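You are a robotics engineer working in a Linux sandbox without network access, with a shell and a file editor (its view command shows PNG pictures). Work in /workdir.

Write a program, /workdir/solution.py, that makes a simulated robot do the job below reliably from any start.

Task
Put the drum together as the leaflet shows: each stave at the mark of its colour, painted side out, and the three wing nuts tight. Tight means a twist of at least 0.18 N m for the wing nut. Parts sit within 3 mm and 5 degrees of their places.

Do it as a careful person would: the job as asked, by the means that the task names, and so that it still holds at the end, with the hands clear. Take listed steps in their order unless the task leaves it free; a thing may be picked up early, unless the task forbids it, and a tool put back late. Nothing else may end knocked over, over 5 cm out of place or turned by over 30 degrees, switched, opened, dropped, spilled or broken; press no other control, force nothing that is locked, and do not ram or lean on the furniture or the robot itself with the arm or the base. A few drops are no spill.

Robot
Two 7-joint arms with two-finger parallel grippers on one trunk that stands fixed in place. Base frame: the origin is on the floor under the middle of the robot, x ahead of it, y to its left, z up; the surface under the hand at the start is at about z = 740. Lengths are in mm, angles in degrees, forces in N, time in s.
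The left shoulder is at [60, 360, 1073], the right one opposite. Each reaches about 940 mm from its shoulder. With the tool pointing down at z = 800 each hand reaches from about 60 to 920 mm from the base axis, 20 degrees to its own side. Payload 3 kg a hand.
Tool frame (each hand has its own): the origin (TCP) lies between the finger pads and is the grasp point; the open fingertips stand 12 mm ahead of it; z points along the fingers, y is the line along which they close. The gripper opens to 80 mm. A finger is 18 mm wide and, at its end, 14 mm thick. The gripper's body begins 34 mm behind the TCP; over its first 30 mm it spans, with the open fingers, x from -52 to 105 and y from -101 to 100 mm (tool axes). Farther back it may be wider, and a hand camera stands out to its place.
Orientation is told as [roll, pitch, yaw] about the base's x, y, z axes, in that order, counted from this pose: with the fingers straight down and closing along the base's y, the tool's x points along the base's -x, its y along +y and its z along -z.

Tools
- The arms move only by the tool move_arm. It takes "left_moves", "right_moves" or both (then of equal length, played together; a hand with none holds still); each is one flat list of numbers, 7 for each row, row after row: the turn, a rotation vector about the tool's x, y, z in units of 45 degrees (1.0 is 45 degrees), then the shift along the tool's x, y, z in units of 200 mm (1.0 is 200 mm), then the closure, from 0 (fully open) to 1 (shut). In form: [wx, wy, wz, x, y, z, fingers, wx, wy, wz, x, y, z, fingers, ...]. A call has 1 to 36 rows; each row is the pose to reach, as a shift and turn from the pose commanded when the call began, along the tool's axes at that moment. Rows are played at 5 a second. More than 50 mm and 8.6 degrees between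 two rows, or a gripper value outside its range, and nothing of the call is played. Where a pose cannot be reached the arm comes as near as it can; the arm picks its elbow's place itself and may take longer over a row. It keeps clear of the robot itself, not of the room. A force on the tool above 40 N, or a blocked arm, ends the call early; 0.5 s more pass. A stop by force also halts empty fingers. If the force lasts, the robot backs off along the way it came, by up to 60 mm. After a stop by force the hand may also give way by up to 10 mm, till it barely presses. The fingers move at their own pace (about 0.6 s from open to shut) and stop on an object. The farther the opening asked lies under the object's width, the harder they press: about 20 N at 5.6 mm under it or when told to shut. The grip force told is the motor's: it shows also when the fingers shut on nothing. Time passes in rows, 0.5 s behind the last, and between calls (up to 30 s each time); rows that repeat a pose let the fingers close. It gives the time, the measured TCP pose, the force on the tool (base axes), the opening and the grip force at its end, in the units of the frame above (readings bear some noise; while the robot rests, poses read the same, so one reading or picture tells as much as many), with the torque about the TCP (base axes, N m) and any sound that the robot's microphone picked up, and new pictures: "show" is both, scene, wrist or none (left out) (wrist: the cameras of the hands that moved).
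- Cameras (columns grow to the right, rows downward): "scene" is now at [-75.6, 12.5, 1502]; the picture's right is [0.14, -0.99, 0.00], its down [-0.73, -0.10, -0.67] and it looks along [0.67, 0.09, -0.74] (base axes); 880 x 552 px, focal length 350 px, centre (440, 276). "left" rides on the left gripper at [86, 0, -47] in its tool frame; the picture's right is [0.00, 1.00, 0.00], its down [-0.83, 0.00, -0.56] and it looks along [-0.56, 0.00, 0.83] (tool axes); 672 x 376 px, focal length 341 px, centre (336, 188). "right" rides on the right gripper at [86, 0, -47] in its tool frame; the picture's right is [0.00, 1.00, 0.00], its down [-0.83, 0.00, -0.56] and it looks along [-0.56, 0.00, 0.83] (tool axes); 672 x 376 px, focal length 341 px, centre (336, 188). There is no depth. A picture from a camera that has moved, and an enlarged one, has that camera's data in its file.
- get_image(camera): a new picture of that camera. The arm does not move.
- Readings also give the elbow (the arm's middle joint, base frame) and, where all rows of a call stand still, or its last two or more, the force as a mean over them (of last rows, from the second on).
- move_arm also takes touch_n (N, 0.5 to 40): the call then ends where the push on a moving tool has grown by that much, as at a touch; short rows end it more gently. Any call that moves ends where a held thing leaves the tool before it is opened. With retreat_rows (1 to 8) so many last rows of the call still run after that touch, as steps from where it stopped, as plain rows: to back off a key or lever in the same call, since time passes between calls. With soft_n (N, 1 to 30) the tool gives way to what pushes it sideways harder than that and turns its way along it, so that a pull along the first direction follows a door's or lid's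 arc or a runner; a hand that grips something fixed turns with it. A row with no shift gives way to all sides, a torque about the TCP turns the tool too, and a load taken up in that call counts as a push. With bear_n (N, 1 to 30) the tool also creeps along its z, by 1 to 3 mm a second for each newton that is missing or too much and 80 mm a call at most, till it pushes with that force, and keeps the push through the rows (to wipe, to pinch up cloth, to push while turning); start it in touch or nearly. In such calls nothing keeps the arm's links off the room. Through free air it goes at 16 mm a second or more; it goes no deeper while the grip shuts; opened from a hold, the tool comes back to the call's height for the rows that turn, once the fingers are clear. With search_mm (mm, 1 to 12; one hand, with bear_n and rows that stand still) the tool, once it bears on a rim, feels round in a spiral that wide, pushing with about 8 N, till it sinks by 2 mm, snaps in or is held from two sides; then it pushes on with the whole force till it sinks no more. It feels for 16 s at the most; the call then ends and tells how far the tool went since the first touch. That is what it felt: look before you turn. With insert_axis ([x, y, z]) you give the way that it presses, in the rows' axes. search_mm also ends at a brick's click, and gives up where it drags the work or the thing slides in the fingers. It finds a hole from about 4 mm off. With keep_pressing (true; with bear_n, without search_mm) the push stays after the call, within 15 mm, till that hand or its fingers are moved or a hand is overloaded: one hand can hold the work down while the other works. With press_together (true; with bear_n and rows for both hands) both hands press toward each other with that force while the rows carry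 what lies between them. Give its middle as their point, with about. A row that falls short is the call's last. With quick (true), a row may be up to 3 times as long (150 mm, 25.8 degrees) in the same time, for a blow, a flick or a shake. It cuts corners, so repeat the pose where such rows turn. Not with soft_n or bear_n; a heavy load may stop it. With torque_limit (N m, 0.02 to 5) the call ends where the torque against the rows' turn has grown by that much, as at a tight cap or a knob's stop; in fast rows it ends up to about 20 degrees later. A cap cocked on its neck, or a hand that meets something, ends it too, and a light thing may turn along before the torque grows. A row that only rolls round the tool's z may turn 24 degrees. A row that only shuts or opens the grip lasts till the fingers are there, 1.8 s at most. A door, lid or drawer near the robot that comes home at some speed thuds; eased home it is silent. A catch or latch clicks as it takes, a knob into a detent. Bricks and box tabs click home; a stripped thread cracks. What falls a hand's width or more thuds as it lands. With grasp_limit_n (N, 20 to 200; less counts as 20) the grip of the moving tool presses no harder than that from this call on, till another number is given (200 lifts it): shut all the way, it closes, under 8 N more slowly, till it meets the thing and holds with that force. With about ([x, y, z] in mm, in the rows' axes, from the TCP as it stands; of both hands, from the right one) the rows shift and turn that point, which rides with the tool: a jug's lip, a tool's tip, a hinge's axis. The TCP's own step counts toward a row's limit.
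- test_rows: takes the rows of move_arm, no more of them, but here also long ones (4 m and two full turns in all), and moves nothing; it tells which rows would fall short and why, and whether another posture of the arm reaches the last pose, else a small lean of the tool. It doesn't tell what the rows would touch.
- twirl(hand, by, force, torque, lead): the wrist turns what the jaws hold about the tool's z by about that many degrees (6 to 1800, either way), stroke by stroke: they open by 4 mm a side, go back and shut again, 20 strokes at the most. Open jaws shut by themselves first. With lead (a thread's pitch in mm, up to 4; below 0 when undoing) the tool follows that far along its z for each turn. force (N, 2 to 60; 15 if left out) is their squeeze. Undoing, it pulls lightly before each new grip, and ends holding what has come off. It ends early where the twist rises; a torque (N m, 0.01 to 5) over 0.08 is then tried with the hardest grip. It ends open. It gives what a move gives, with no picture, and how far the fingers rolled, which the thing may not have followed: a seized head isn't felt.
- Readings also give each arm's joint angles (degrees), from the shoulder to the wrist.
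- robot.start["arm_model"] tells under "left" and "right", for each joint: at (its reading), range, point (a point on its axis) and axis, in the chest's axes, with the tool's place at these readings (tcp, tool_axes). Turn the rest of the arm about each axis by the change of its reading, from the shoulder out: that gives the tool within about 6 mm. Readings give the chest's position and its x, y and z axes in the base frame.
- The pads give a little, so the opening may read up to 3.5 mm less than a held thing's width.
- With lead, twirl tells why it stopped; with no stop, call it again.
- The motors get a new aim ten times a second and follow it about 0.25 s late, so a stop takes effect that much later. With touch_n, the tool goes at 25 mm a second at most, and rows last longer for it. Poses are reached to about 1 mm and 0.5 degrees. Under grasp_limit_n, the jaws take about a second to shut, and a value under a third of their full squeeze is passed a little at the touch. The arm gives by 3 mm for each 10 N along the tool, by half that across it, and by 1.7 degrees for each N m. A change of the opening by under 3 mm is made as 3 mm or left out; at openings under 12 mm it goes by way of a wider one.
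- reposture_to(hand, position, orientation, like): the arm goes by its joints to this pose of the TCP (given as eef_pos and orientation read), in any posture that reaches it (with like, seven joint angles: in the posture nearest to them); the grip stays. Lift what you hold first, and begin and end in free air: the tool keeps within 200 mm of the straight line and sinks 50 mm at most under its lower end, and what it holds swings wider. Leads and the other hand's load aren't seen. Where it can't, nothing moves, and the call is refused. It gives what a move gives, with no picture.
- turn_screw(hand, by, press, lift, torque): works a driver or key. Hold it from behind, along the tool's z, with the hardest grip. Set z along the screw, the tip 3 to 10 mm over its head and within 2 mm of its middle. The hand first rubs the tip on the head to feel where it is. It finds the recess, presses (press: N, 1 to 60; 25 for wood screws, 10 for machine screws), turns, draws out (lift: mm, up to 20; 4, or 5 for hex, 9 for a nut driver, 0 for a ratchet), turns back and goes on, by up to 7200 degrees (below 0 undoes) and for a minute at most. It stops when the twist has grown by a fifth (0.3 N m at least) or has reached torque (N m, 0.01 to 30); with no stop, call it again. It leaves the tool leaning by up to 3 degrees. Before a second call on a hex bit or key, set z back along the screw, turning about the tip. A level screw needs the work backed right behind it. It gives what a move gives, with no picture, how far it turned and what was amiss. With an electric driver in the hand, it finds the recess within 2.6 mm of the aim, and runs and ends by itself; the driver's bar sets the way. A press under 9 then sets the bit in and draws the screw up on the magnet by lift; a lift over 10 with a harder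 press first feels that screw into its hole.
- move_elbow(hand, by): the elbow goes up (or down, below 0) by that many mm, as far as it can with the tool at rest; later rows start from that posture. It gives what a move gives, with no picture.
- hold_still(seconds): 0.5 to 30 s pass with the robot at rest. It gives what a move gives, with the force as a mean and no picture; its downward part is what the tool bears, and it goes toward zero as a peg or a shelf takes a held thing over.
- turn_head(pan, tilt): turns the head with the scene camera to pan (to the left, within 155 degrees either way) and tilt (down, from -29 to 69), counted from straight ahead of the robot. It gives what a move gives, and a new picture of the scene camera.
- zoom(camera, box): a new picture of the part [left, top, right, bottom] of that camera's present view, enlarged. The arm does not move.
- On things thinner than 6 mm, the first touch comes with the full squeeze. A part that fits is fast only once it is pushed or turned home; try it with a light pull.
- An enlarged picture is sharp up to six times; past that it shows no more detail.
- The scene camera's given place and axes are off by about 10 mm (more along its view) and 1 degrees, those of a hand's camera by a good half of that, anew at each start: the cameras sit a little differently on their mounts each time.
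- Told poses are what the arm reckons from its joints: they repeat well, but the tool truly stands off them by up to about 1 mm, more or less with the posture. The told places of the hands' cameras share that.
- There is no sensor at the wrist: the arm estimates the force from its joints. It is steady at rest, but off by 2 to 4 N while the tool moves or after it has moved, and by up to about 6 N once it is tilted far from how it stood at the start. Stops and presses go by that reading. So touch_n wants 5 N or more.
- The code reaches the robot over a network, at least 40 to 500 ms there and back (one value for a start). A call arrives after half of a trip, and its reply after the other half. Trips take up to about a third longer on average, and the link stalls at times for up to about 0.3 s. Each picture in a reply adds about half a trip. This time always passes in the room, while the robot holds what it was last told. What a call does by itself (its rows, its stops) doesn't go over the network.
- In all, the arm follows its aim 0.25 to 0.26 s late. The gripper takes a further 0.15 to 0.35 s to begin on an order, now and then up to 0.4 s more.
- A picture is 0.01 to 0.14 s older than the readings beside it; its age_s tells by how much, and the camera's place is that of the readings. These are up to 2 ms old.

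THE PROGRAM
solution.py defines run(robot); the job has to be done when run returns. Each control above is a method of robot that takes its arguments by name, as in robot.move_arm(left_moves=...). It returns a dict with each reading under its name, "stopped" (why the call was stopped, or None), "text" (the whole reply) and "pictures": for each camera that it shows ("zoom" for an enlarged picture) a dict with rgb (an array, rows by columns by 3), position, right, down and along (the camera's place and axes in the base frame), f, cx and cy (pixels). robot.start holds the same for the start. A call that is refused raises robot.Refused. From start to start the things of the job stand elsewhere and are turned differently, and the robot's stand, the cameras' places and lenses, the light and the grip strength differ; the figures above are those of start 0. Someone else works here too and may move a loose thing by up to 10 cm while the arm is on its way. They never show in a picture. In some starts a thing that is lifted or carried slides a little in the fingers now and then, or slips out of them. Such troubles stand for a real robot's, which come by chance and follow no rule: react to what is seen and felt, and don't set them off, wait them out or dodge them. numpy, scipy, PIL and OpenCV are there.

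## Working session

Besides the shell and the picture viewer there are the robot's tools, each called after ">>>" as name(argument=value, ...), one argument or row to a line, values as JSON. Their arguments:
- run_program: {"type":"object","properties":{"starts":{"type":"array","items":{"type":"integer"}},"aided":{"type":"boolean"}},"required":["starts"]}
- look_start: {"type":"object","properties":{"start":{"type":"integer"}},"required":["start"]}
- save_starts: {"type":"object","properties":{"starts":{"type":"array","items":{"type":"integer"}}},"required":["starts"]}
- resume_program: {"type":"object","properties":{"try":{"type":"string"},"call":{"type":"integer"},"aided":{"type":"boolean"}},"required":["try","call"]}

Start 0 reads:
clock: 0.0
left_eef_pos: [474.5, 288.9, 1061.7]
left_orientation: [0.0, 0.1, 0.1]
left_contact_force: [0.0, 0.0, 0.0]
left_moment: [0.0, 0.0, 0.0]
left_gripper_width: 79.9
left_gripper_force: 0.0
left_joint angles: [4.0, -21.4, 5.5, 142.5, 2.4, 58.9, 7.9]
left_elbow: [19.9, 355.0, 1397.0]
right_eef_pos: [649.9, -182.5, 1061.0]
right_orientation: [0.0, 0.1, -0.1]
right_contact_force: [0.0, 0.0, 0.0]
right_moment: [0.0, 0.0, 0.0]
right_gripper_width: 79.9
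right_gripper_force: 0.0
right_joint angles: [12.6, 12.2, 4.4, 104.2, -1.0, 63.7, 17.5]
right_elbow: [202.1, -322.1, 1363.8]
chest position: [0.0, 0.0, 1073.0]
chest axes: [[1.0, 0.0004, 0.0], [-0.0004, 1.0, 0.0], [0.0, 0.0, 1.0]]
head pan, tilt: [8.1, 47.7]
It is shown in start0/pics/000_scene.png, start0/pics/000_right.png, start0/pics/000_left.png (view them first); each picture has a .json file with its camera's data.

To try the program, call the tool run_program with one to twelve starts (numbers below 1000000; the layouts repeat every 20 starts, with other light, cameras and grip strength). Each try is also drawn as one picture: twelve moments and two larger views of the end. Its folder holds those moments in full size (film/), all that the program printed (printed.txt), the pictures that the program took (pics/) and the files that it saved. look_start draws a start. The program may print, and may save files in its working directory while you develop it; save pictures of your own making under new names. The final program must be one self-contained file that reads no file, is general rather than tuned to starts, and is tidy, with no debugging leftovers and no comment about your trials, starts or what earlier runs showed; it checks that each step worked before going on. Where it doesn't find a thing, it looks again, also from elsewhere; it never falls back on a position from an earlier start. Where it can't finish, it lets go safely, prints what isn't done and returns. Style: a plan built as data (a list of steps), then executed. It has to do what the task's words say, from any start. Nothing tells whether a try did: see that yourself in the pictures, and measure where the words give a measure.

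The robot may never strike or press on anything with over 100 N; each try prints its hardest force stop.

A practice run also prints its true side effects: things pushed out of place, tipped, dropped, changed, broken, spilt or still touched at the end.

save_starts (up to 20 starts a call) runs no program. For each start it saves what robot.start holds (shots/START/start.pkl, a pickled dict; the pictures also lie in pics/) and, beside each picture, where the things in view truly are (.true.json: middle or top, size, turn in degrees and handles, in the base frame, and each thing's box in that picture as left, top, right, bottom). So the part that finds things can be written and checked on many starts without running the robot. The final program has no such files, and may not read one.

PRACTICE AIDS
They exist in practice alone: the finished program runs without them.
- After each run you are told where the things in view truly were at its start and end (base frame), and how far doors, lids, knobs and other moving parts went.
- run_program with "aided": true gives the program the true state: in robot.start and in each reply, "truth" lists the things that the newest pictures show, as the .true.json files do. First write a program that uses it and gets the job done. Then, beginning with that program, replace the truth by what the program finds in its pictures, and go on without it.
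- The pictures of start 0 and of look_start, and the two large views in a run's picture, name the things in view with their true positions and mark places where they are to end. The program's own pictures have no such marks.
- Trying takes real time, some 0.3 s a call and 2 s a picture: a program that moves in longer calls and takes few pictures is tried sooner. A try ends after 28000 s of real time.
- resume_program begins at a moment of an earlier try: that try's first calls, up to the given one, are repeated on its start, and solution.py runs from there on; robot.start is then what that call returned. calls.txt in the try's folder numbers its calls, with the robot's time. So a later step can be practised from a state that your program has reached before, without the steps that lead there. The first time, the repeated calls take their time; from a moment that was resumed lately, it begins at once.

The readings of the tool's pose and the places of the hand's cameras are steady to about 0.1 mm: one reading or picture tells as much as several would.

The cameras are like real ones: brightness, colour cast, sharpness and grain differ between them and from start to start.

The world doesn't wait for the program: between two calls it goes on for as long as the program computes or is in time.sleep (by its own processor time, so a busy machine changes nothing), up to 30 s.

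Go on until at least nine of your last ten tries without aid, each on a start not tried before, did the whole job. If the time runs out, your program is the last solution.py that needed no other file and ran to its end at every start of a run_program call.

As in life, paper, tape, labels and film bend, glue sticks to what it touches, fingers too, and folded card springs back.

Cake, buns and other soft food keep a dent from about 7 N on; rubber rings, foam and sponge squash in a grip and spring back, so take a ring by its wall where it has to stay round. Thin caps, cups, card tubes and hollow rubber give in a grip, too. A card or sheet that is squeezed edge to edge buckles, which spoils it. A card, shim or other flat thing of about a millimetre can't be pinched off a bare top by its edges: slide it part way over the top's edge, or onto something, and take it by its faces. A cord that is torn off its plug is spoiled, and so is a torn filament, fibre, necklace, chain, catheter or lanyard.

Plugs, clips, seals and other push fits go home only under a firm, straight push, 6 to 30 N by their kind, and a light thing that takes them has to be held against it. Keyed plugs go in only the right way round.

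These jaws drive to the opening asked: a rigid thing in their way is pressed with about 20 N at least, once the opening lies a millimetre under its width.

```bash
cd /workdir; ls -laR . | head -50; cat start0/pics/*.json; nproc; free -g; python3 -V; pip list 2>/dev/null
```

```text
.:
total 16
drwxr-xr-x  4 agent agent 4096 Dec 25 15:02 .
drwxr-xr-x 22 root  root  4096 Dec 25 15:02 ..
drwxr-xr-x  2 agent agent 4096 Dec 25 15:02 pics
drwxr-xr-x  3 agent agent 4096 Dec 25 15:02 start0

./pics:
total 8
drwxr-xr-x 2 agent agent 4096 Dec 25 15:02 .
drwxr-xr-x 4 agent agent 4096 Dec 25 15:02 ..

./start0:
total 12
drwxr-xr-x 3 agent agent 4096 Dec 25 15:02 .
drwxr-xr-x 4 agent agent 4096 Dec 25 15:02 ..
drwxr-xr-x 2 agent agent 4096 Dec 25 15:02 pics

./start0/pics:
total 1436
drwxr-xr-x 2 agent agent   4096 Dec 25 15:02 .
drwxr-xr-x 3 agent agent   4096 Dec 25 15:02 ..
-rw-r--r-- 1 agent agent    192 Jan  1  1970 000_left.json
-rw-r--r-- 1 agent agent 335851 Jan  1  1970 000_left.png
-rw-r--r-- 1 agent agent    193 Jan  1  1970 000_right.json
-rw-r--r-- 1 agent agent 339200 Jan  1  1970 000_right.png
-rw-r--r-- 1 agent agent    192 Jan  1  1970 000_scene.json
-rw-r--r-- 1 agent agent 771815 Jan  1  1970 000_scene.png
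{"position": [388.7, 289.0, 1109.1], "right": [-0.002, 1.0, 0.0002], "down": [0.8274, 0.0016, 0.5616], "along": [0.5616, 0.0014, -0.8274], "f": 341.2, "cx": 336.0, "cy": 188.0, "age_s": 0.045}{"position": [564.1, -182.8, 1108.4], "right": [0.0009, 1.0, 0.001], "down": [0.8276, -0.0013, 0.5613], "along": [0.5613, 0.0003, -0.8276], "f": 341.2, "cx": 336.0, "cy": 188.0, "age_s": 0.053}{"position": [-75.6, 12.5, 1502.0], "right": [0.1407, -0.9901, 0.0], "down": [-0.7326, -0.1041, -0.6727], "along": [0.666, 0.0946, -0.74], "f": 350.4, "cx": 440.0, "cy": 276.0, "age_s": 0.045}2
               total        used        free      shared  buff/cache   available
Mem:               3           0           3           0           0           3
Swap:              0           0           0
Python 3.13.15
```

View /workdir/start0/pics/000_scene.png

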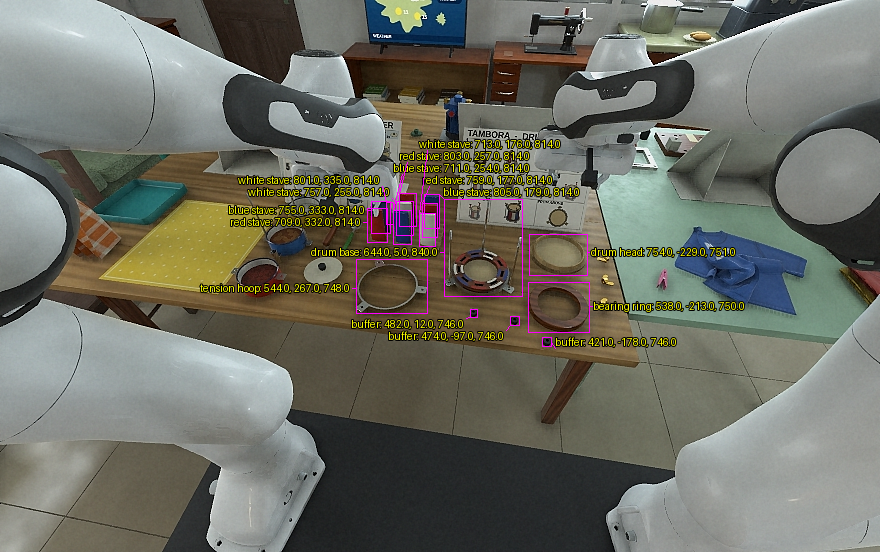

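View /workdir/start0/pics/000_right.png

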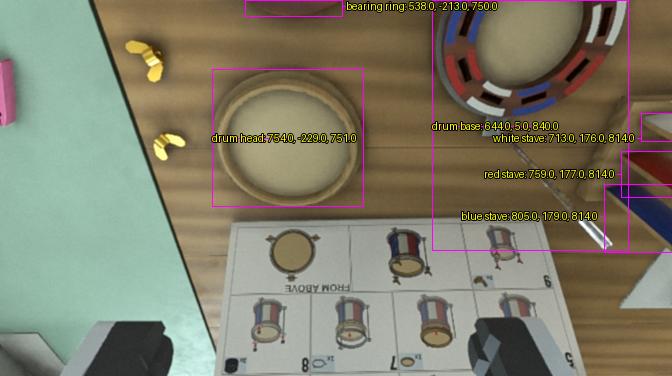

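View /workdir/start0/pics/000_left.png

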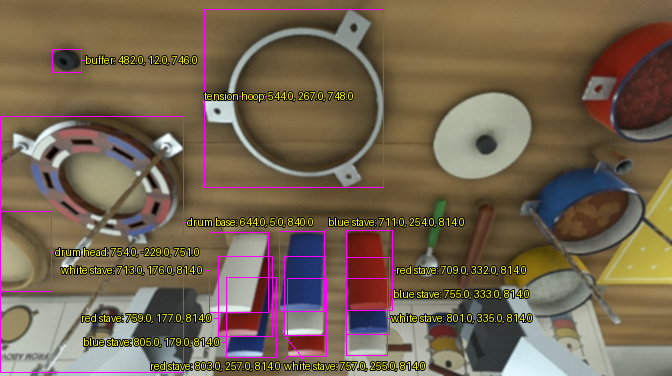

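>>> save_starts(
  starts=[0,1,2,3,4,5,6,7,8,9,10,11,12,13,14,15,16,17,18,19],
)

```text
shots/0: start.pkl, pics/000_scene.true.json, pics/000_right.true.json, pics/000_left.true.json
shots/1: start.pkl, pics/000_scene.true.json, pics/000_right.true.json, pics/000_left.true.json
shots/2: start.pkl, pics/000_scene.true.json, pics/000_right.true.json, pics/000_left.true.json
shots/3: start.pkl, pics/000_scene.true.json, pics/000_right.true.json, pics/000_left.true.json
shots/4: start.pkl, pics/000_scene.true.json, pics/000_right.true.json, pics/000_left.true.json
shots/5: start.pkl, pics/000_scene.true.json, pics/000_right.true.json, pics/000_left.true.json
shots/6: start.pkl, pics/000_scene.true.json, pics/000_right.true.json, pics/000_left.true.json
shots/7: start.pkl, pics/000_scene.true.json, pics/000_right.true.json, pics/000_left.true.json
shots/8: start.pkl, pics/000_scene.true.json, pics/000_right.true.json, pics/000_left.true.json
shots/9: start.pkl, pics/000_scene.true.json, pics/000_right.true.json, pics/000_left.true.json
shots/10: start.pkl, pics/000_scene.true.json, pics/000_right.true.json, pics/000_left.true.json
shots/11: start.pkl, pics/000_scene.true.json, pics/000_right.true.json, pics/000_left.true.json
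shots/12: start.pkl, pics/000_scene.true.json, pics/000_right.true.json, pics/000_left.true.json
shots/13: start.pkl, pics/000_scene.true.json, pics/000_right.true.json, pics/000_left.true.json
shots/14: start.pkl, pics/000_scene.true.json, pics/000_right.true.json, pics/000_left.true.json
shots/15: start.pkl, pics/000_scene.true.json, pics/000_right.true.json, pics/000_left.true.json
shots/16: start.pkl, pics/000_scene.true.json, pics/000_right.true.json, pics/000_left.true.json
shots/17: start.pkl, pics/000_scene.true.json, pics/000_right.true.json, pics/000_left.true.json
shots/18: start.pkl, pics/000_scene.true.json, pics/000_right.true.json, pics/000_left.true.json
shots/19: start.pkl, pics/000_scene.true.json, pics/000_right.true.json, pics/000_left.true.json
```

>>> look_start(
  start=1,
)

```text
clock: 0.0
left_eef_pos: [584.6, 327.5, 1066.3]
left_orientation: [0.0, 0.0, 0.0]
left_contact_force: [0.0, 0.0, 0.0]
left_moment: [0.0, 0.0, 0.0]
left_gripper_width: 80.0
left_gripper_force: 0.1
left_joint angles: [2.8, -3.4, 0.8, 123.3, 0.1, 60.0, 3.5]
left_elbow: [123.1, 355.9, 1393.2]
right_eef_pos: [584.8, -107.5, 1089.1]
right_orientation: [0.0, 0.0, 0.1]
right_contact_force: [0.0, 0.0, 0.0]
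right_moment: [0.0, 0.0, 0.0]
right_gripper_width: 80.0
right_gripper_force: 0.0
right_joint angles: [21.1, 5.2, 4.8, 109.3, -0.5, 65.6, 26.0]
right_elbow: [160.9, -314.1, 1380.0]
chest position: [0.0, -0.1, 1073.0]
chest axes: [[1.0, 0.0004, 0.0], [-0.0004, 1.0, 0.0], [0.0, 0.0, 1.0]]
head pan, tilt: [4.7, 47.9]
pictures: runs/002_start1/pics/000_scene.png, runs/002_start1/pics/000_right.png, runs/002_start1/pics/000_left.png
```

```bash
cd /workdir; cat shots/0/pics/000_scene.true.json; echo; python3 -c "
import pickle
d=pickle.load(open('shots/0/start.pkl','rb'))
for k,v in d.items():
    if k!='pictures': print(k, repr(v)[:2500])
print(d['pictures']['scene'].keys())
import numpy, scipy, cv2, PIL
print(numpy.__version__, scipy.__version__, cv2.__version__, PIL.__version__)
"; which gcc g++ cc; python3 -c "import matplotlib" ; python3 -c "import torch"; python3 -c "import sklearn"; ls runs/*
```

```text
{"time_s": 0.0, "things": [{"name": "drum base", "centre": [644.0, 5.0, 840.0], "size": [204.0, 195.0, 200.0], "yaw": -90.0, "tilt": 0, "foot_top_z": [740.0, 940.0], "box": [444, 199, 522, 296]}, {"name": "red stave", "centre": [709.0, 332.0, 814.0], "size": [47.0, 11.0, 132.0], "yaw": -89.0, "tilt": 0, "foot_top_z": [748.0, 880.0], "box": [367, 208, 387, 242]}, {"name": "white stave", "centre": [757.0, 255.0, 814.0], "size": [47.0, 11.0, 132.0], "yaw": -89.0, "tilt": 0, "foot_top_z": [748.0, 880.0], "box": [396, 201, 413, 235]}, {"name": "blue stave", "centre": [805.0, 179.0, 814.0], "size": [47.0, 11.0, 132.0], "yaw": -89.0, "tilt": 0, "foot_top_z": [748.0, 880.0], "box": [424, 194, 439, 228]}, {"name": "red stave", "centre": [759.0, 177.0, 814.0], "size": [47.0, 11.0, 132.0], "yaw": -89.0, "tilt": 0, "foot_top_z": [748.0, 880.0], "box": [422, 203, 437, 237]}, {"name":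 "white stave", "centre": [801.0, 335.0, 814.0], "size": [47.0, 11.0, 132.0], "yaw": -89.0, "tilt": 0, "foot_top_z": [748.0, 880.0], "box": [386, 202, 393, 224]}, {"name": "blue stave", "centre": [711.0, 254.0, 814.0], "size": [47.0, 11.0, 132.0], "yaw": -89.0, "tilt": 0, "foot_top_z": [748.0, 880.0], "box": [393, 210, 411, 244]}, {"name": "red stave", "centre": [803.0, 257.0, 814.0], "size": [47.0, 11.0, 132.0], "yaw": -89.0, "tilt": 0, "foot_top_z": [748.0, 880.0], "box": [399, 193, 416, 226]}, {"name": "white stave", "centre": [713.0, 176.0, 814.0], "size": [47.0, 11.0, 132.0], "yaw": -89.0, "tilt": 0, "foot_top_z": [748.0, 880.0], "box": [419, 213, 435, 246]}, {"name": "blue stave", "centre": [755.0, 333.0, 814.0], "size": [47.0, 11.0, 132.0], "yaw": -89.0, "tilt": 0, "foot_top_z": [748.0, 880.0], "box": [371, 201, 390, 233]}, {"name": "bearing ring", "centre": [538.0, -213.0, 750.0], "size": [156.0, 156.0, 21.0], "yaw": -95.0, "tilt": 0, "foot_top_z": [740.0, 761.0], "box": [528, 282, 589, 332]}, {"name": "drum head", "centre": [754.0, -229.0, 751.0], "size": [173.0, 173.0, 22.0], "yaw": -95.0, "tilt": 0, "foot_top_z": [740.0, 762.0], "box": [529, 234, 587, 275]}, {"name": "tension hoop", "centre": [544.0, 267.0, 748.0], "size": [204.0, 196.0, 16.0], "yaw": -60.0, "tilt": 0, "foot_top_z": [740.0, 756.0], "box": [356, 259, 427, 313]}, {"name": "buffer", "centre": [421.0, -178.0, 746.0], "size": [20.0, 19.0, 12.0], "yaw": -21.0, "tilt": 0, "foot_top_z": [740.0, 752.0], "box": [542, 337, 551, 346]}, {"name": "buffer", "centre": [482.0, 12.0, 746.0], "size": [20.0, 19.0, 12.0], "yaw": -109.0, "tilt": 0, "foot_top_z": [740.0, 752.0], "box": [470, 309, 477, 317]}, {"name": "buffer", "centre": [474.0, -97.0, 746.0], "size": [20.0, 19.0, 12.0], "yaw": 31.0, "tilt": 0, "foot_top_z":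 [740.0, 752.0], "box": [510, 316, 519, 325]}]}
stopped None
text 'clock: 0.0\nleft_eef_pos: [474.5, 288.9, 1061.7]\nleft_orientation: [0.0, 0.1, 0.1]\nleft_contact_force: [0.0, 0.0, 0.0]\nleft_moment: [0.0, 0.0, 0.0]\nleft_gripper_width: 79.9\nleft_gripper_force: 0.0\nleft_joint angles: [4.0, -21.4, 5.5, 142.5, 2.4, 58.9, 7.9]\nleft_elbow: [19.9, 355.0, 1397.0]\nright_eef_pos: [649.9, -182.5, 1061.0]\nright_orientation: [0.0, 0.1, -0.1]\nright_contact_force: [0.0, 0.0, 0.0]\nright_moment: [0.0, 0.0, 0.0]\nright_gripper_width: 79.9\nright_gripper_force: 0.0\nright_joint angles: [12.6, 12.2, 4.4, 104.2, -1.0, 63.7, 17.5]\nright_elbow: [202.1, -322.1, 1363.8]\nchest position: [0.0, 0.0, 1073.0]\nchest axes: [[1.0, 0.0004, 0.0], [-0.0004, 1.0, 0.0], [0.0, 0.0, 1.0]]\nhead pan, tilt: [8.1, 47.7]'
clock 0.0
left_eef_pos [474.5, 288.9, 1061.7]
left_orientation [0.0, 0.1, 0.1]
left_contact_force [0.0, 0.0, 0.0]
left_moment [0.0, 0.0, 0.0]
left_gripper_width 79.9
left_gripper_force 0.0
left_joint angles [4.0, -21.4, 5.5, 142.5, 2.4, 58.9, 7.9]
left_elbow [19.9, 355.0, 1397.0]
right_eef_pos [649.9, -182.5, 1061.0]
right_orientation [0.0, 0.1, -0.1]
right_contact_force [0.0, 0.0, 0.0]
right_moment [0.0, 0.0, 0.0]
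right_gripper_width 79.9
right_gripper_force 0.0
right_joint angles [12.6, 12.2, 4.4, 104.2, -1.0, 63.7, 17.5]
right_elbow [202.1, -322.1, 1363.8]
chest position [0.0, 0.0, 1073.0]
chest axes [[1.0, 0.0004, 0.0], [-0.0004, 1.0, 0.0], [0.0, 0.0, 1.0]]
head pan, tilt [8.1, 47.7]
arm_model {'left': {'at': [3.98, -21.42, 5.47, 142.54, 2.36, 58.87, 7.95], 'range': [[-164.0, 164.0], [-99.0, 99.0], [-164.0, 164.0], [6.0, 174.0], [-164.0, 164.0], [-33.0, 179.0], [-209.0, 119.0]], 'point': [[60.0, 360.0, 0.0], [60.0, 360.0, 0.0], [-55.1, 368.0, 294.2], [20.6, 354.9, 324.2], [387.8, 300.8, 195.8], [387.8, 300.8, 195.8], [474.9, 288.7, 88.8]], 'axis': [[0.0, 0.0, -1.0], [0.0694, 0.9976, 0.0], [0.3643, -0.0254, -0.9309], [0.1576, 0.9869, 0.0348], [-0.8474, 0.1171, 0.5178], [0.1366, 0.9906, -0.0004], [0.0011, 0.0003, 1.0]], 'slides': [False, False, False, False, False, False, False], 'tcp': [474.8, 288.7, -11.2], 'tool_axes': [[-1.0, -0.0017, 0.0011], [-0.0017, 1.0, -0.0003], [-0.0011, -0.0003, -1.0]]}, 'right': {'at': [12.6, 12.21, 4.43, 104.16, -1.0, 63.74, 17.45], 'range': [[-164.0, 164.0], [-99.0, 99.0], [-164.0, 164.0], [6.0, 174.0], [-164.0, 164.0], [-33.0, 179.0], [-209.0, 119.0]], 'point': [[60.0, -360.0, 0.0], [60.0, -360.0, 0.0], [125.2, -345.4, 308.9], [202.3, -321.7, 291.5], [566.1, -209.3, 195.1], [566.1, -209.3, 195.1], [649.9, -183.0, 88.0]], 'axis': [[0.0, 0.0, 1.0], [-0.2181, 0.9759, 0.0], [0.2064, 0.0461, 0.9774], [-0.2912, 0.9565, 0.0163], [0.8553, 0.2679, -0.4435], [-0.2986, 0.9544, 0.0006], [-0.0013, 0.0002, -1.0]], 'slides': [False, False, False, False, False, False, False], 'tcp': [649.8, -183.0, -12.0], 'tool_axes': [[-1.0, 0.0014, 0.0013], [0.0014, 1.0, 0.0002], [-0.0013, 0.0002, -1.0]]}}
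dict_keys(['position', 'right', 'down', 'along', 'f', 'cx', 'cy', 'age_s', 'rgb'])
2.3.5 1.16.1 4.12.0 12.3.0
picswhich: no gcc in (/usr/local/sbin:/usr/local/bin:/usr/sbin:/usr/bin:/sbin:/bin)
which: no g++ in (/usr/local/sbin:/usr/local/bin:/usr/sbin:/usr/bin:/sbin:/bin)
which: no cc in (/usr/local/sbin:/usr/local/bin:/usr/sbin:/usr/bin:/sbin:/bin)
Traceback (most recent call last):
  File "<string>", line 1, in <module>
    import matplotlib
ModuleNotFoundError: No module named 'matplotlib'
Traceback (most recent call last):
  File "<string>", line 1, in <module>
    import torch
ModuleNotFoundError: No module named 'torch'
Traceback (most recent call last):
  File "<string>", line 1, in <module>
    import sklearn
ModuleNotFoundError: No module named 'sklearn'
```

View /workdir/runs/002_start1/pics/000_scene.png

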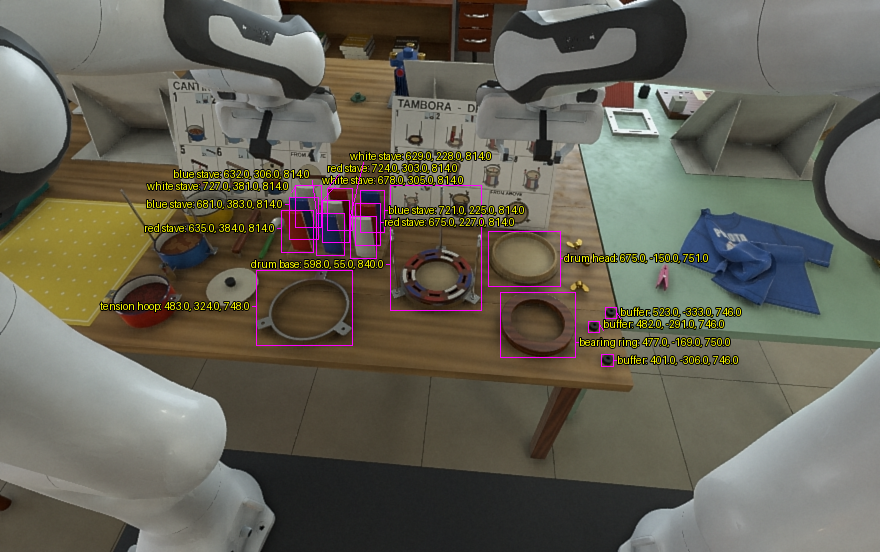

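View /workdir/shots/0/pics/000_scene.png

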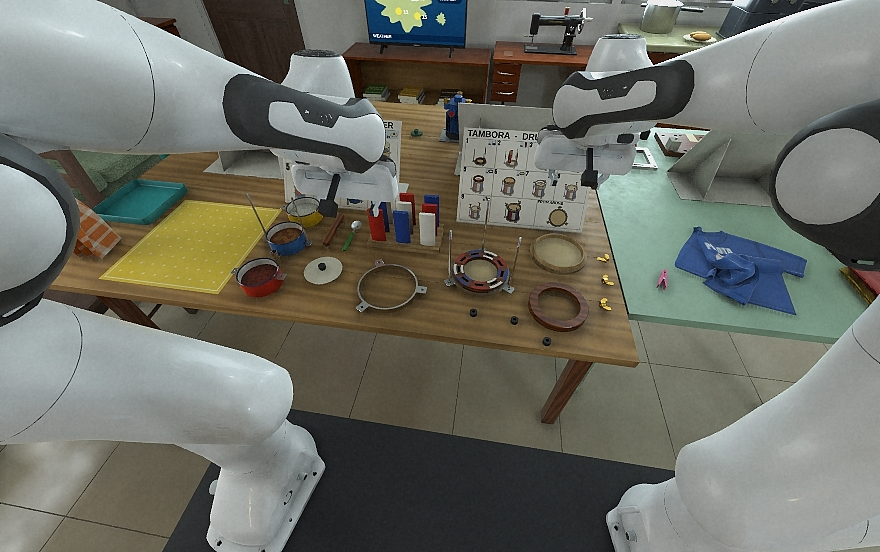

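```bash
cd /workdir; mkdir -p v; cat > tools_show.py <<'E'
import json,pickle,numpy as np
from PIL import Image
for s in range(20):
    t=json.load(open(f'shots/{s}/pics/000_scene.true.json'))['things']
    d=pickle.load(open(f'shots/{s}/start.pkl','rb'))
    sc=d['pictures']['scene']
    print(s,'L',d['left_eef_pos'],'R',d['right_eef_pos'],'cam',np.round(sc['position']),sc['f'],d['head pan, tilt'],d['chest position'],d['pictures']['left']['f'])
    st=np.array([x['centre'] for x in t if 'stave' in x['name']])
    print('   rack',st.mean(0).round(),len(st),[x['yaw'] for x in t if 'stave' in x['name']][:1])
    print('  ',[(x['name'].split()[-1],x['centre'][:2],x['yaw']) for x in t if 'stave' not in x['name']])
for k in range(0,20,6):
    ims=[Image.open(f'shots/{s}/pics/000_scene.png') for s in range(k,min(20,k+6))]
    W=Image.new('RGB',(880*2,552*3))
    for i,im in enumerate(ims): W.paste(im,((i%2)*880,(i//2)*552))
    W.save(f'v/m{k}.png')
E
python3 tools_show.py
```

```text
0 L [474.5, 288.9, 1061.7] R [649.9, -182.5, 1061.0] cam [ -76.   12. 1502.] 350.4 [8.1, 47.7] [0.0, 0.0, 1073.0] 341.2
   rack [757. 255. 814.] 9 [-89.0]
   [('base', [644.0, 5.0], -90.0), ('ring', [538.0, -213.0], -95.0), ('head', [754.0, -229.0], -95.0), ('hoop', [544.0, 267.0], -60.0), ('buffer', [421.0, -178.0], -21.0), ('buffer', [482.0, 12.0], -109.0), ('buffer', [474.0, -97.0], 31.0)]
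1 L [584.6, 327.5, 1066.3] R [584.8, -107.5, 1089.1] cam [ -75.    7. 1501.] 440.5 [4.7, 47.9] [0.0, -0.1, 1073.0] 341.2
   rack [678. 305. 814.] 9 [-92.0]
   [('base', [598.0, 55.0], -90.0), ('ring', [477.0, -169.0], 93.0), ('head', [675.0, -150.0], -90.0), ('hoop', [483.0, 324.0], -90.0), ('buffer', [482.0, -291.0], -161.0), ('buffer', [401.0, -306.0], -173.0), ('buffer', [523.0, -333.0], 19.0)]
2 L [501.4, 302.1, 997.8] R [543.6, -218.0, 1025.0] cam [ -74.    9. 1504.] 441.7 [5.7, 46.4] [-0.2, 0.1, 1072.9] 341.2
   rack [710. 263. 814.] 9 [-88.0]
   [('base', [644.0, 5.0], -90.0), ('ring', [509.0, -199.0], -92.0), ('head', [725.0, -200.0], -90.0), ('hoop', [551.0, 268.0], -65.0), ('buffer', [689.0, -379.0], -172.0), ('buffer', [619.0, -331.0], -56.0), ('buffer', [459.0, 31.0], 86.0)]
3 L [543.2, 281.3, 999.3] R [594.2, -231.6, 1010.7] cam [ -76.   -6. 1501.] 359.5 [-4.1, 48.6] [-0.1, 0.2, 1073.1] 341.2
   rack [704. 264. 814.] 9 [-100.0]
   [('base', [644.0, 5.0], -90.0), ('ring', [536.0, -221.0], -179.0), ('head', [725.0, -200.0], -90.0), ('hoop', [544.0, 266.0], -60.0), ('buffer', [461.0, -354.0], -69.0), ('buffer', [419.0, -262.0], -5.0), ('buffer', [853.0, -296.0], 162.0)]
4 L [446.9, 381.2, 990.9] R [554.0, -150.8, 987.4] cam [ -76.   16. 1503.] 368.0 [10.5, 47.4] [0.1, 0.1, 1073.1] 341.2
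   rack [709. 350. 814.] 9 [-86.0]
   [('base', [576.0, 108.0], 4.0), ('ring', [513.0, -131.0], -82.0), ('head', [709.0, -111.0], -93.0), ('hoop', [508.0, 364.0], 5.0), ('buffer', [483.0, -259.0], -51.0), ('buffer', [527.0, -274.0], -11.0), ('buffer', [597.0, -264.0], 176.0)]
5 L [552.5, 265.6, 1079.8] R [514.6, -126.4, 998.2] cam [ -74.   -0. 1504.] 416.6 [-0.2, 46.7] [0.0, -0.1, 1073.2] 341.2
   rack [764. 280. 814.] 9 [-87.0]
   [('base', [644.0, 5.0], -90.0), ('ring', [525.0, -210.0], -90.0), ('head', [712.0, -200.0], 1.0), ('hoop', [544.0, 266.0], -60.0), ('buffer', [506.0, -331.0], 77.0), ('buffer', [583.0, -322.0], -165.0), ('buffer', [571.0, -361.0], -162.0)]
6 L [361.4, 395.3, 1093.1] R [409.4, -32.5, 1062.5] cam [ -79.   23. 1500.] 369.8 [15.2, 48.8] [0.2, 0.1, 1073.0] 341.2
   rack [663. 400. 814.] 9 [-99.0]
   [('base', [594.0, 155.0], -90.0), ('ring', [481.0, -42.0], -91.0), ('head', [675.0, -50.0], -90.0), ('hoop', [494.0, 416.0], -60.0), ('buffer', [368.0, -99.0], -19.0), ('buffer', [529.0, -175.0], -11.0), ('buffer', [485.0, -177.0], 71.0)]
7 L [547.4, 240.7, 1043.9] R [571.0, -213.7, 1037.6] cam [ -73.    0. 1505.] 400.6 [0.2, 46.0] [0.0, 0.0, 1073.0] 341.2
   rack [742. 279. 814.] 9 [-84.0]
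   [('base', [634.0, 9.0], -88.0), ('ring', [528.0, -200.0], 174.0), ('head', [723.0, -208.0], -91.0), ('hoop', [537.0, 289.0], -93.0), ('buffer', [702.0, -336.0], 180.0), ('buffer', [762.0, -326.0], 159.0), ('buffer', [455.0, -342.0], -172.0)]
8 L [518.4, 316.4, 1067.9] R [602.0, -220.9, 1059.1] cam [-7.400e+01 -1.000e+00  1.504e+03] 337.6 [-0.8, 46.7] [-0.1, -0.2, 1073.0] 341.2
   rack [729. 257. 814.] 9 [-97.0]
   [('base', [644.0, 5.0], -90.0), ('ring', [535.0, -199.0], -85.0), ('head', [725.0, -200.0], -90.0), ('hoop', [544.0, 267.0], -60.0), ('buffer', [537.0, -321.0], -121.0), ('buffer', [483.0, -360.0], -167.0), ('buffer', [696.0, -384.0], 42.0)]
9 L [287.2, 713.2, 1038.6] R [407.2, -52.7, 1089.7] cam [ -76.   15. 1502.] 407.7 [9.7, 48.0] [0.0, 0.1, 1073.1] 341.2
   rack [680. 353. 814.] 9 [-98.0]
   [('base', [583.0, 109.0], -92.0), ('ring', [457.0, -108.0], -98.0), ('head', [675.0, -100.0], -90.0), ('hoop', [494.0, 366.0], -60.0), ('buffer', [535.0, -236.0], -28.0), ('buffer', [736.0, -260.0], -64.0), ('buffer', [466.0, -258.0], 75.0)]
10 L [289.4, 711.7, 1067.2] R [688.4, -123.5, 1040.1] cam [ -74.   11. 1505.] 336.2 [7.2, 46.0] [-0.0, -0.0, 1073.2] 341.2
   rack [740. 362. 814.] 9 [-105.0]
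   [('base', [654.0, 110.0], -89.0), ('ring', [529.0, -94.0], -93.0), ('head', [729.0, -98.0], -89.0), ('hoop', [544.0, 366.0], -60.0), ('buffer', [448.0, 24.0], 170.0), ('buffer', [475.0, -234.0], 58.0), ('buffer', [624.0, -242.0], 123.0)]
11 L [433.8, 318.0, 1063.8] R [561.0, -144.6, 987.7] cam [ -73.   14. 1506.] 448.6 [8.8, 45.3] [0.1, -0.0, 1073.0] 341.2
   rack [750. 309. 814.] 9 [-97.0]
   [('base', [694.0, 55.0], -90.0), ('ring', [574.0, -151.0], -84.0), ('head', [769.0, -155.0], -93.0), ('hoop', [594.0, 316.0], -60.0), ('buffer', [495.0, -294.0], 142.0), ('buffer', [579.0, -275.0], -141.0), ('buffer', [622.0, -272.0], -170.0)]
12 L [490.0, 290.3, 1074.9] R [582.7, -159.2, 1011.3] cam [ -76.   -4. 1501.] 330.1 [-2.4, 48.4] [0.1, -0.0, 1073.0] 341.2
   rack [736. 305. 814.] 9 [-88.0]
   [('base', [594.0, 55.0], -90.0), ('ring', [475.0, -160.0], -90.0), ('head', [675.0, -150.0], -90.0), ('hoop', [483.0, 300.0], 91.0), ('buffer', [514.0, -318.0], 67.0), ('buffer', [365.0, -231.0], -102.0), ('buffer', [633.0, -308.0], -51.0)]
13 L [569.7, 329.1, 1050.3] R [406.9, -55.4, 1076.6] cam [ -77.   10. 1499.] 426.9 [6.5, 49.5] [-0.1, 0.0, 1072.8] 341.2
   rack [652. 321. 814.] 9 [-96.0]
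   [('base', [488.0, 62.0], 90.0), ('ring', [461.0, -153.0], 11.0), ('head', [661.0, -154.0], -92.0), ('hoop', [494.0, 316.0], -60.0), ('buffer', [504.0, -306.0], 108.0), ('buffer', [390.0, -299.0], 135.0), ('buffer', [445.0, -311.0], -100.0)]
14 L [534.0, 325.2, 1001.4] R [521.8, -143.2, 1037.5] cam [ -75.   13. 1503.] 329.3 [8.3, 47.1] [-0.1, 0.1, 1072.9] 341.2
   rack [694. 265. 814.] 9 [-103.0]
   [('base', [644.0, 5.0], -90.0), ('ring', [534.0, -195.0], -93.0), ('head', [725.0, -200.0], -90.0), ('hoop', [544.0, 267.0], -60.0), ('buffer', [545.0, -354.0], 163.0), ('buffer', [454.0, 7.0], 94.0), ('buffer', [798.0, -351.0], 3.0)]
15 L [391.2, 344.9, 1034.4] R [481.7, -57.9, 1025.0] cam [ -77.   21. 1502.] 447.2 [13.7, 47.7] [0.0, -0.2, 1072.9] 341.2
   rack [718. 376. 814.] 9 [-84.0]
   [('base', [644.0, 105.0], -90.0), ('ring', [534.0, -104.0], -89.0), ('head', [722.0, -104.0], -86.0), ('hoop', [540.0, 362.0], -59.0), ('buffer', [532.0, -219.0], 132.0), ('buffer', [516.0, 65.0], -76.0), ('buffer', [422.0, -204.0], 179.0)]
16 L [317.5, 691.8, 988.6] R [406.2, -58.7, 1070.8] cam [ -79.   14. 1498.] 427.4 [9.4, 50.3] [-0.0, -0.0, 1072.9] 341.2
   rack [687. 314. 814.] 9 [-73.0]
   [('base', [594.0, 55.0], -90.0), ('ring', [418.0, -203.0], 8.0), ('head', [675.0, -150.0], -90.0), ('hoop', [494.0, 316.0], -60.0), ('buffer', [454.0, 52.0], 152.0), ('buffer', [559.0, -214.0], -7.0), ('buffer', [758.0, -14.0], 81.0)]
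17 L [319.0, 690.5, 1011.3] R [497.7, -163.3, 1017.8] cam [ -76.    9. 1502.] 456.1 [6.0, 47.9] [0.1, 0.1, 1073.0] 341.2
   rack [711. 320. 814.] 9 [-76.0]
   [('base', [594.0, 55.0], -90.0), ('ring', [458.0, -157.0], -80.0), ('head', [672.0, -159.0], -87.0), ('hoop', [494.0, 317.0], -60.0), ('buffer', [391.0, 5.0], -178.0), ('buffer', [394.0, 47.0], 121.0), ('buffer', [396.0, -312.0], -49.0)]
18 L [511.4, 325.7, 1056.1] R [532.2, -116.7, 1050.8] cam [ -74.   13. 1505.] 361.0 [8.0, 46.0] [0.0, -0.1, 1072.9] 341.2
   rack [700. 346. 814.] 9 [-92.0]
   [('base', [644.0, 105.0], -90.0), ('ring', [533.0, -101.0], -87.0), ('head', [725.0, -100.0], -90.0), ('hoop', [544.0, 366.0], -60.0), ('buffer', [535.0, -237.0], -145.0), ('buffer', [437.0, -247.0], -148.0), ('buffer', [486.0, -223.0], 33.0)]
19 L [610.1, 313.3, 1007.0] R [641.9, -118.2, 1074.5] cam [ -79.   17. 1499.] 375.9 [11.1, 49.7] [0.2, -0.0, 1072.9] 341.2
   rack [693. 310. 814.] 9 [-92.0]
   [('base', [594.0, 55.0], -90.0), ('ring', [453.0, -211.0], 111.0), ('head', [675.0, -150.0], -90.0), ('hoop', [494.0, 316.0], -60.0), ('buffer', [388.0, -80.0], 143.0), ('buffer', [418.0, 21.0], 156.0), ('buffer', [597.0, -305.0], -177.0)]
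```

View /workdir/v/m0.png

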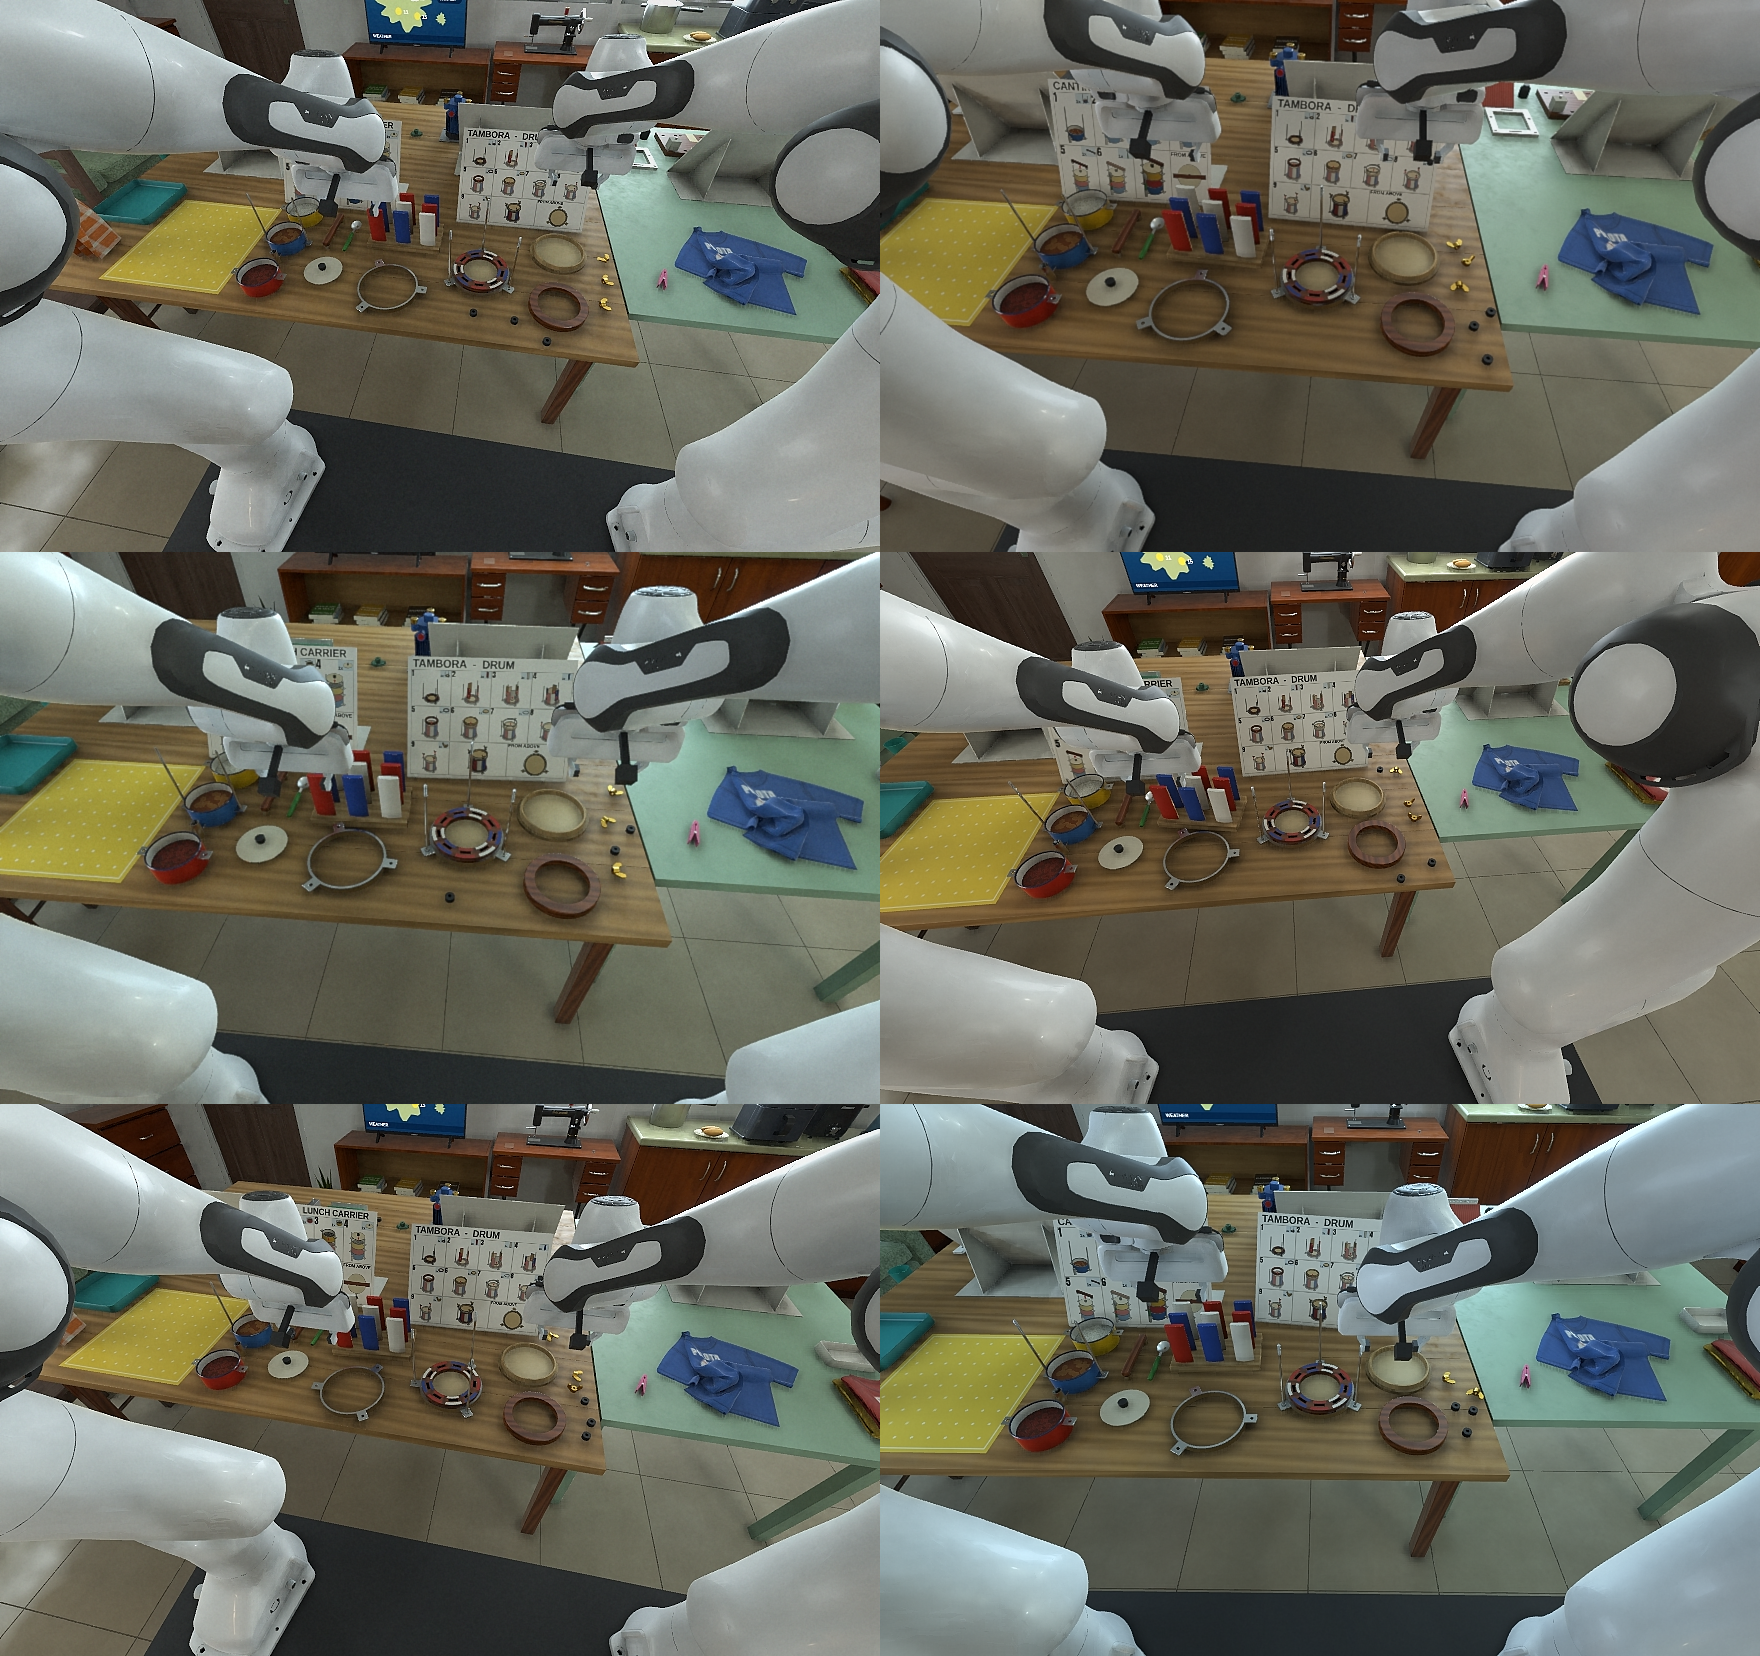

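```bash
cd /workdir; cat > lib0.py <<'E'
import numpy as np, time, pickle
from scipy.spatial.transform import Rotation as Rot
R0=np.diag([-1.,1,-1])
def RM(o): return Rot.from_euler('xyz',o,degrees=True).as_matrix()@R0
def down(yaw=0,pitch=0,roll=0): return Rot.from_euler('z',yaw,degrees=True).as_matrix()@Rot.from_euler('xy',[roll,pitch],degrees=True).as_matrix()@R0
class B:
    def __init__(s,robot):
        s.r=robot; s.last=robot.start; s.g={h:1-s.last[h+'_gripper_width']/80 if s.last[h+'_gripper_force']<3 else 1 for h in('left','right')}
        s.g={h:min(1,max(0,v)) for h,v in s.g.items()}
    def pose(s,h): return np.array(s.last[h+'_eef_pos']),RM(s.last[h+'_orientation'])
    def go(s,h,p=None,R=None,g=None,step=40,astep=8,hold=0,**kw):
        p0,Ra=s.pose(h)
        p=p0 if p is None else np.array(p,float); R=Ra if R is None else R
        if g is not None: s.g[h]=g
        d=Ra.T@(p-p0); w=Rot.from_matrix(Ra.T@R).as_rotvec(degrees=True)
        n=max(1,int(np.ceil(max(np.linalg.norm(d)/step,np.linalg.norm(w)/astep))))
        assert n+hold<=36
        rows=[]
        for i in list(range(1,n+1))+[n]*hold: rows+=list(w*i/n/45)+list(d*i/n/200)+[s.g[h]]
        s.last=s.r.move_arm(**{h+'_moves':[float(x) for x in rows]},**kw)
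        l=s.last
        print(h,'t',l['clock'],'to',p.round(1),'at',l[h+'_eef_pos'],l[h+'_orientation'],'F',l[h+'_contact_force'],'M',l[h+'_moment'],'w',l[h+'_gripper_width'],l[h+'_gripper_force'],l['stopped'])
        return l
def proj(c,P):
    d=np.array(P,float)-c['position']; z=d@np.array(c['along'])
    return np.stack([c['cx']+c['f']*(d@np.array(c['right']))/z,c['cy']+c['f']*(d@np.array(c['down']))/z],-1)
E
cat lib0.py > solution.py; cat >> solution.py <<'E'
def run(robot):
    b=B(robot)
    b.go('left',[400,600,1100]); r=b.go('right',[400,-550,1100])
    print(r['text'])
    c=robot.get_image(camera='scene')
    print(c.keys(),c['text'])
    c=c['pictures']['scene']
    def z(P,w):
        u,v=proj(c,P); 
        t=time.time()
        r=robot.zoom(camera='scene',box=[int(u-w),int(v-w*.63),int(u+w),int(v+w*.63)])
        p=r['pictures']['zoom']; print(p['rgb'].shape,{k:v for k,v in p.items() if k!='rgb'},r['text'],time.time()-t)
    for bx in ([450,120,610,235],[455,135,530,185],[525,135,600,185],[455,165,530,205],[525,165,600,210],[455,190,530,235],[515,190,590,235]):
        robot.zoom(camera='scene',box=bx)
    z([644,5,800],80); z([757,255,810],70); z([544,267,748],70); z([538,-213,750],70); z([754,-229,750],70)
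E
```

```text
(no output)
```

>>> run_program(
  starts=[0],
  aided=true,
)

```text
start 0: the program ran to its end; ended at 10 s after 15 calls; force stops 0; side effects: none; picture: runs/003_start0/film.png
truly, at the start (base frame, mm): drum base middle [644.0, 5.0, 840.0], turned -90.0 degrees; red stave middle [709.0, 332.0, 814.0], turned -89.0 degrees; white stave middle [757.0, 255.0, 814.0], turned -89.0 degrees; blue stave middle [805.0, 179.0, 814.0], turned -89.0 degrees; red stave middle [759.0, 177.0, 814.0], turned -89.0 degrees; white stave middle [801.0, 335.0, 814.0], turned -89.0 degrees; blue stave middle [711.0, 254.0, 814.0], turned -89.0 degrees; red stave middle [803.0, 257.0, 814.0], turned -89.0 degrees; white stave middle [713.0, 176.0, 814.0], turned -89.0 degrees; blue stave middle [755.0, 333.0, 814.0], turned -89.0 degrees; bearing ring middle [538.0, -213.0, 750.0], turned -95.0 degrees; drum head middle [754.0, -229.0, 751.0], turned -95.0 degrees; tension hoop middle [544.0, 267.0, 748.0], turned -60.0 degrees; buffer middle [421.0, -178.0, 746.0], turned -21.0 degrees; buffer middle [482.0, 12.0, 746.0], turned -109.0 degrees; buffer middle [474.0, -97.0, 746.0], turned 31.0 degrees
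truly, at the end (base frame, mm): drum base middle [644.0, 5.0, 840.0], turned -90.0 degrees; red stave middle [709.0, 332.0, 814.0], turned -89.0 degrees; white stave middle [757.0, 255.0, 814.0], turned -89.0 degrees; blue stave middle [805.0, 179.0, 814.0], turned -89.0 degrees; red stave middle [759.0, 177.0, 814.0], turned -89.0 degrees; white stave middle [801.0, 335.0, 814.0], turned -89.0 degrees; blue stave middle [711.0, 254.0, 814.0], turned -89.0 degrees; red stave middle [803.0, 257.0, 814.0], turned -89.0 degrees; white stave middle [713.0, 176.0, 814.0], turned -89.0 degrees; blue stave middle [755.0, 333.0, 814.0], turned -89.0 degrees; bearing ring middle [538.0, -213.0, 750.0], turned -95.0 degrees; drum head middle [754.0, -229.0, 751.0], turned -95.0 degrees; tension hoop middle [544.0, 267.0, 748.0], turned -60.0 degrees; buffer middle [421.0, -178.0, 746.0], turned -21.0 degrees; buffer middle [482.0, 12.0, 746.0], turned -109.0 degrees; buffer middle [474.0, -97.0, 746.0], turned 31.0 degrees
1] F [-2.0, 1.0, 0.8] M [0.01, -0.3, -0.26] w 79.9 0.1 None
clock: 6.3
left_eef_pos: [399.9, 600.0, 1099.8]
left_orientation: [0.0, 0.0, 0.1]
left_contact_force: [0.5, 1.2, -0.1]
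left_moment: [-0.11, -0.14, 0.09]
left_gripper_width: 79.9
left_gripper_force: 0.0
left_joint angles: [-12.1, -26.0, -20.8, 139.1, -9.8, 65.8, -26.8]
left_elbow: [-13.9, 374.0, 1391.0]
right_eef_pos: [400.8, -550.4, 1099.8]
right_orientation: [-0.1, 0.1, -0.1]
right_contact_force: [-2.0, 1.0, 0.8]
right_moment: [0.01, -0.3, -0.26]
right_gripper_width: 79.9
right_gripper_force: 0.1
right_joint angles: [-8.3, -30.7, -18.5, 143.1, -10.3, 66.7, -20.2]
right_elbow: [-37.3, -371.9, 1385.1]
right joints allow a turn about the tool's z of: [200.0, -230.0]
chest position: [0.0, 0.0, 1073.0]
chest axes: [[1.0, 0.0, 0.0], [0.0, 1.0, 0.0], [0.0, 0.0, 1.0]]
head pan, tilt: [8.1, 47.7]
dict_keys(['stopped', 'text', 'taken', 'truth', 'pictures']) taken
(552, 880, 3) {'position': array([ -75.6,   12.5, 1502. ]), 'right': array([ 0.1403, -0.9901,  0.    ]), 'down': array([-0.7326, -0.1038, -0.6727]), 'along': array([ 0.666 ,  0.0944, -0.74  ]), 'f': 1915.2, 'cx': 232.3, 'cy': 382.6, 'age_s': 0.035} 5.47 times; it has an f, cx and cy of its own 0.5043890476226807
(552, 880, 3) {'position': array([ -75.6,   12.5, 1502. ]), 'right': array([ 0.1403, -0.9901,  0.    ]), 'down': array([-0.7326, -0.1038, -0.6727]), 'along': array([ 0.666 ,  0.0944, -0.74  ]), 'f': 2198.1, 'cx': 690.9, 'cy': 621.0, 'age_s': 0.035} 6.27 times; it has an f, cx and cy of its own 0.5037636756896973
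(552, 880, 3) {'position': array([ -75.6,   12.5, 1502. ]), 'right': array([ 0.1403, -0.9901,  0.    ]), 'down': array([-0.7326, -0.1038, -0.6727]), 'along': array([ 0.666 ,  0.0944, -0.74  ]), 'f': 2198.1, 'cx': 810.1, 'cy': 219.5, 'age_s': 0.034} 6.27 times; it has an f, cx and cy of its own 0.48595094680786133
(552, 880, 3) {'position': array([ -75.6,   12.5, 1502. ]), 'right': array([ 0.1403, -0.9901,  0.    ]), 'down': array([-0.7326, -0.1038, -0.6727]), 'along': array([ 0.666 ,  0.0944, -0.74  ]), 'f': 2198.1, 'cx': -275.1, 'cy': 94.1, 'age_s': 0.034} 6.27 times; it has an f, cx and cy of its own 0.49559974670410156
(552, 880, 3) {'position': array([ -75.6,   12.5, 1502. ]), 'right': array([ 0.1403, -0.9901,  0.    ]), 'down': array([-0.7326, -0.1038, -0.6727]), 'along': array([ 0.666 ,  0.0944, -0.74  ]), 'f': 2198.1, 'cx': -275.1, 'cy': 432.8, 'age_s': 0.034} 6.27 times; it has an f, cx and cy of its own 0.5334532260894775
```

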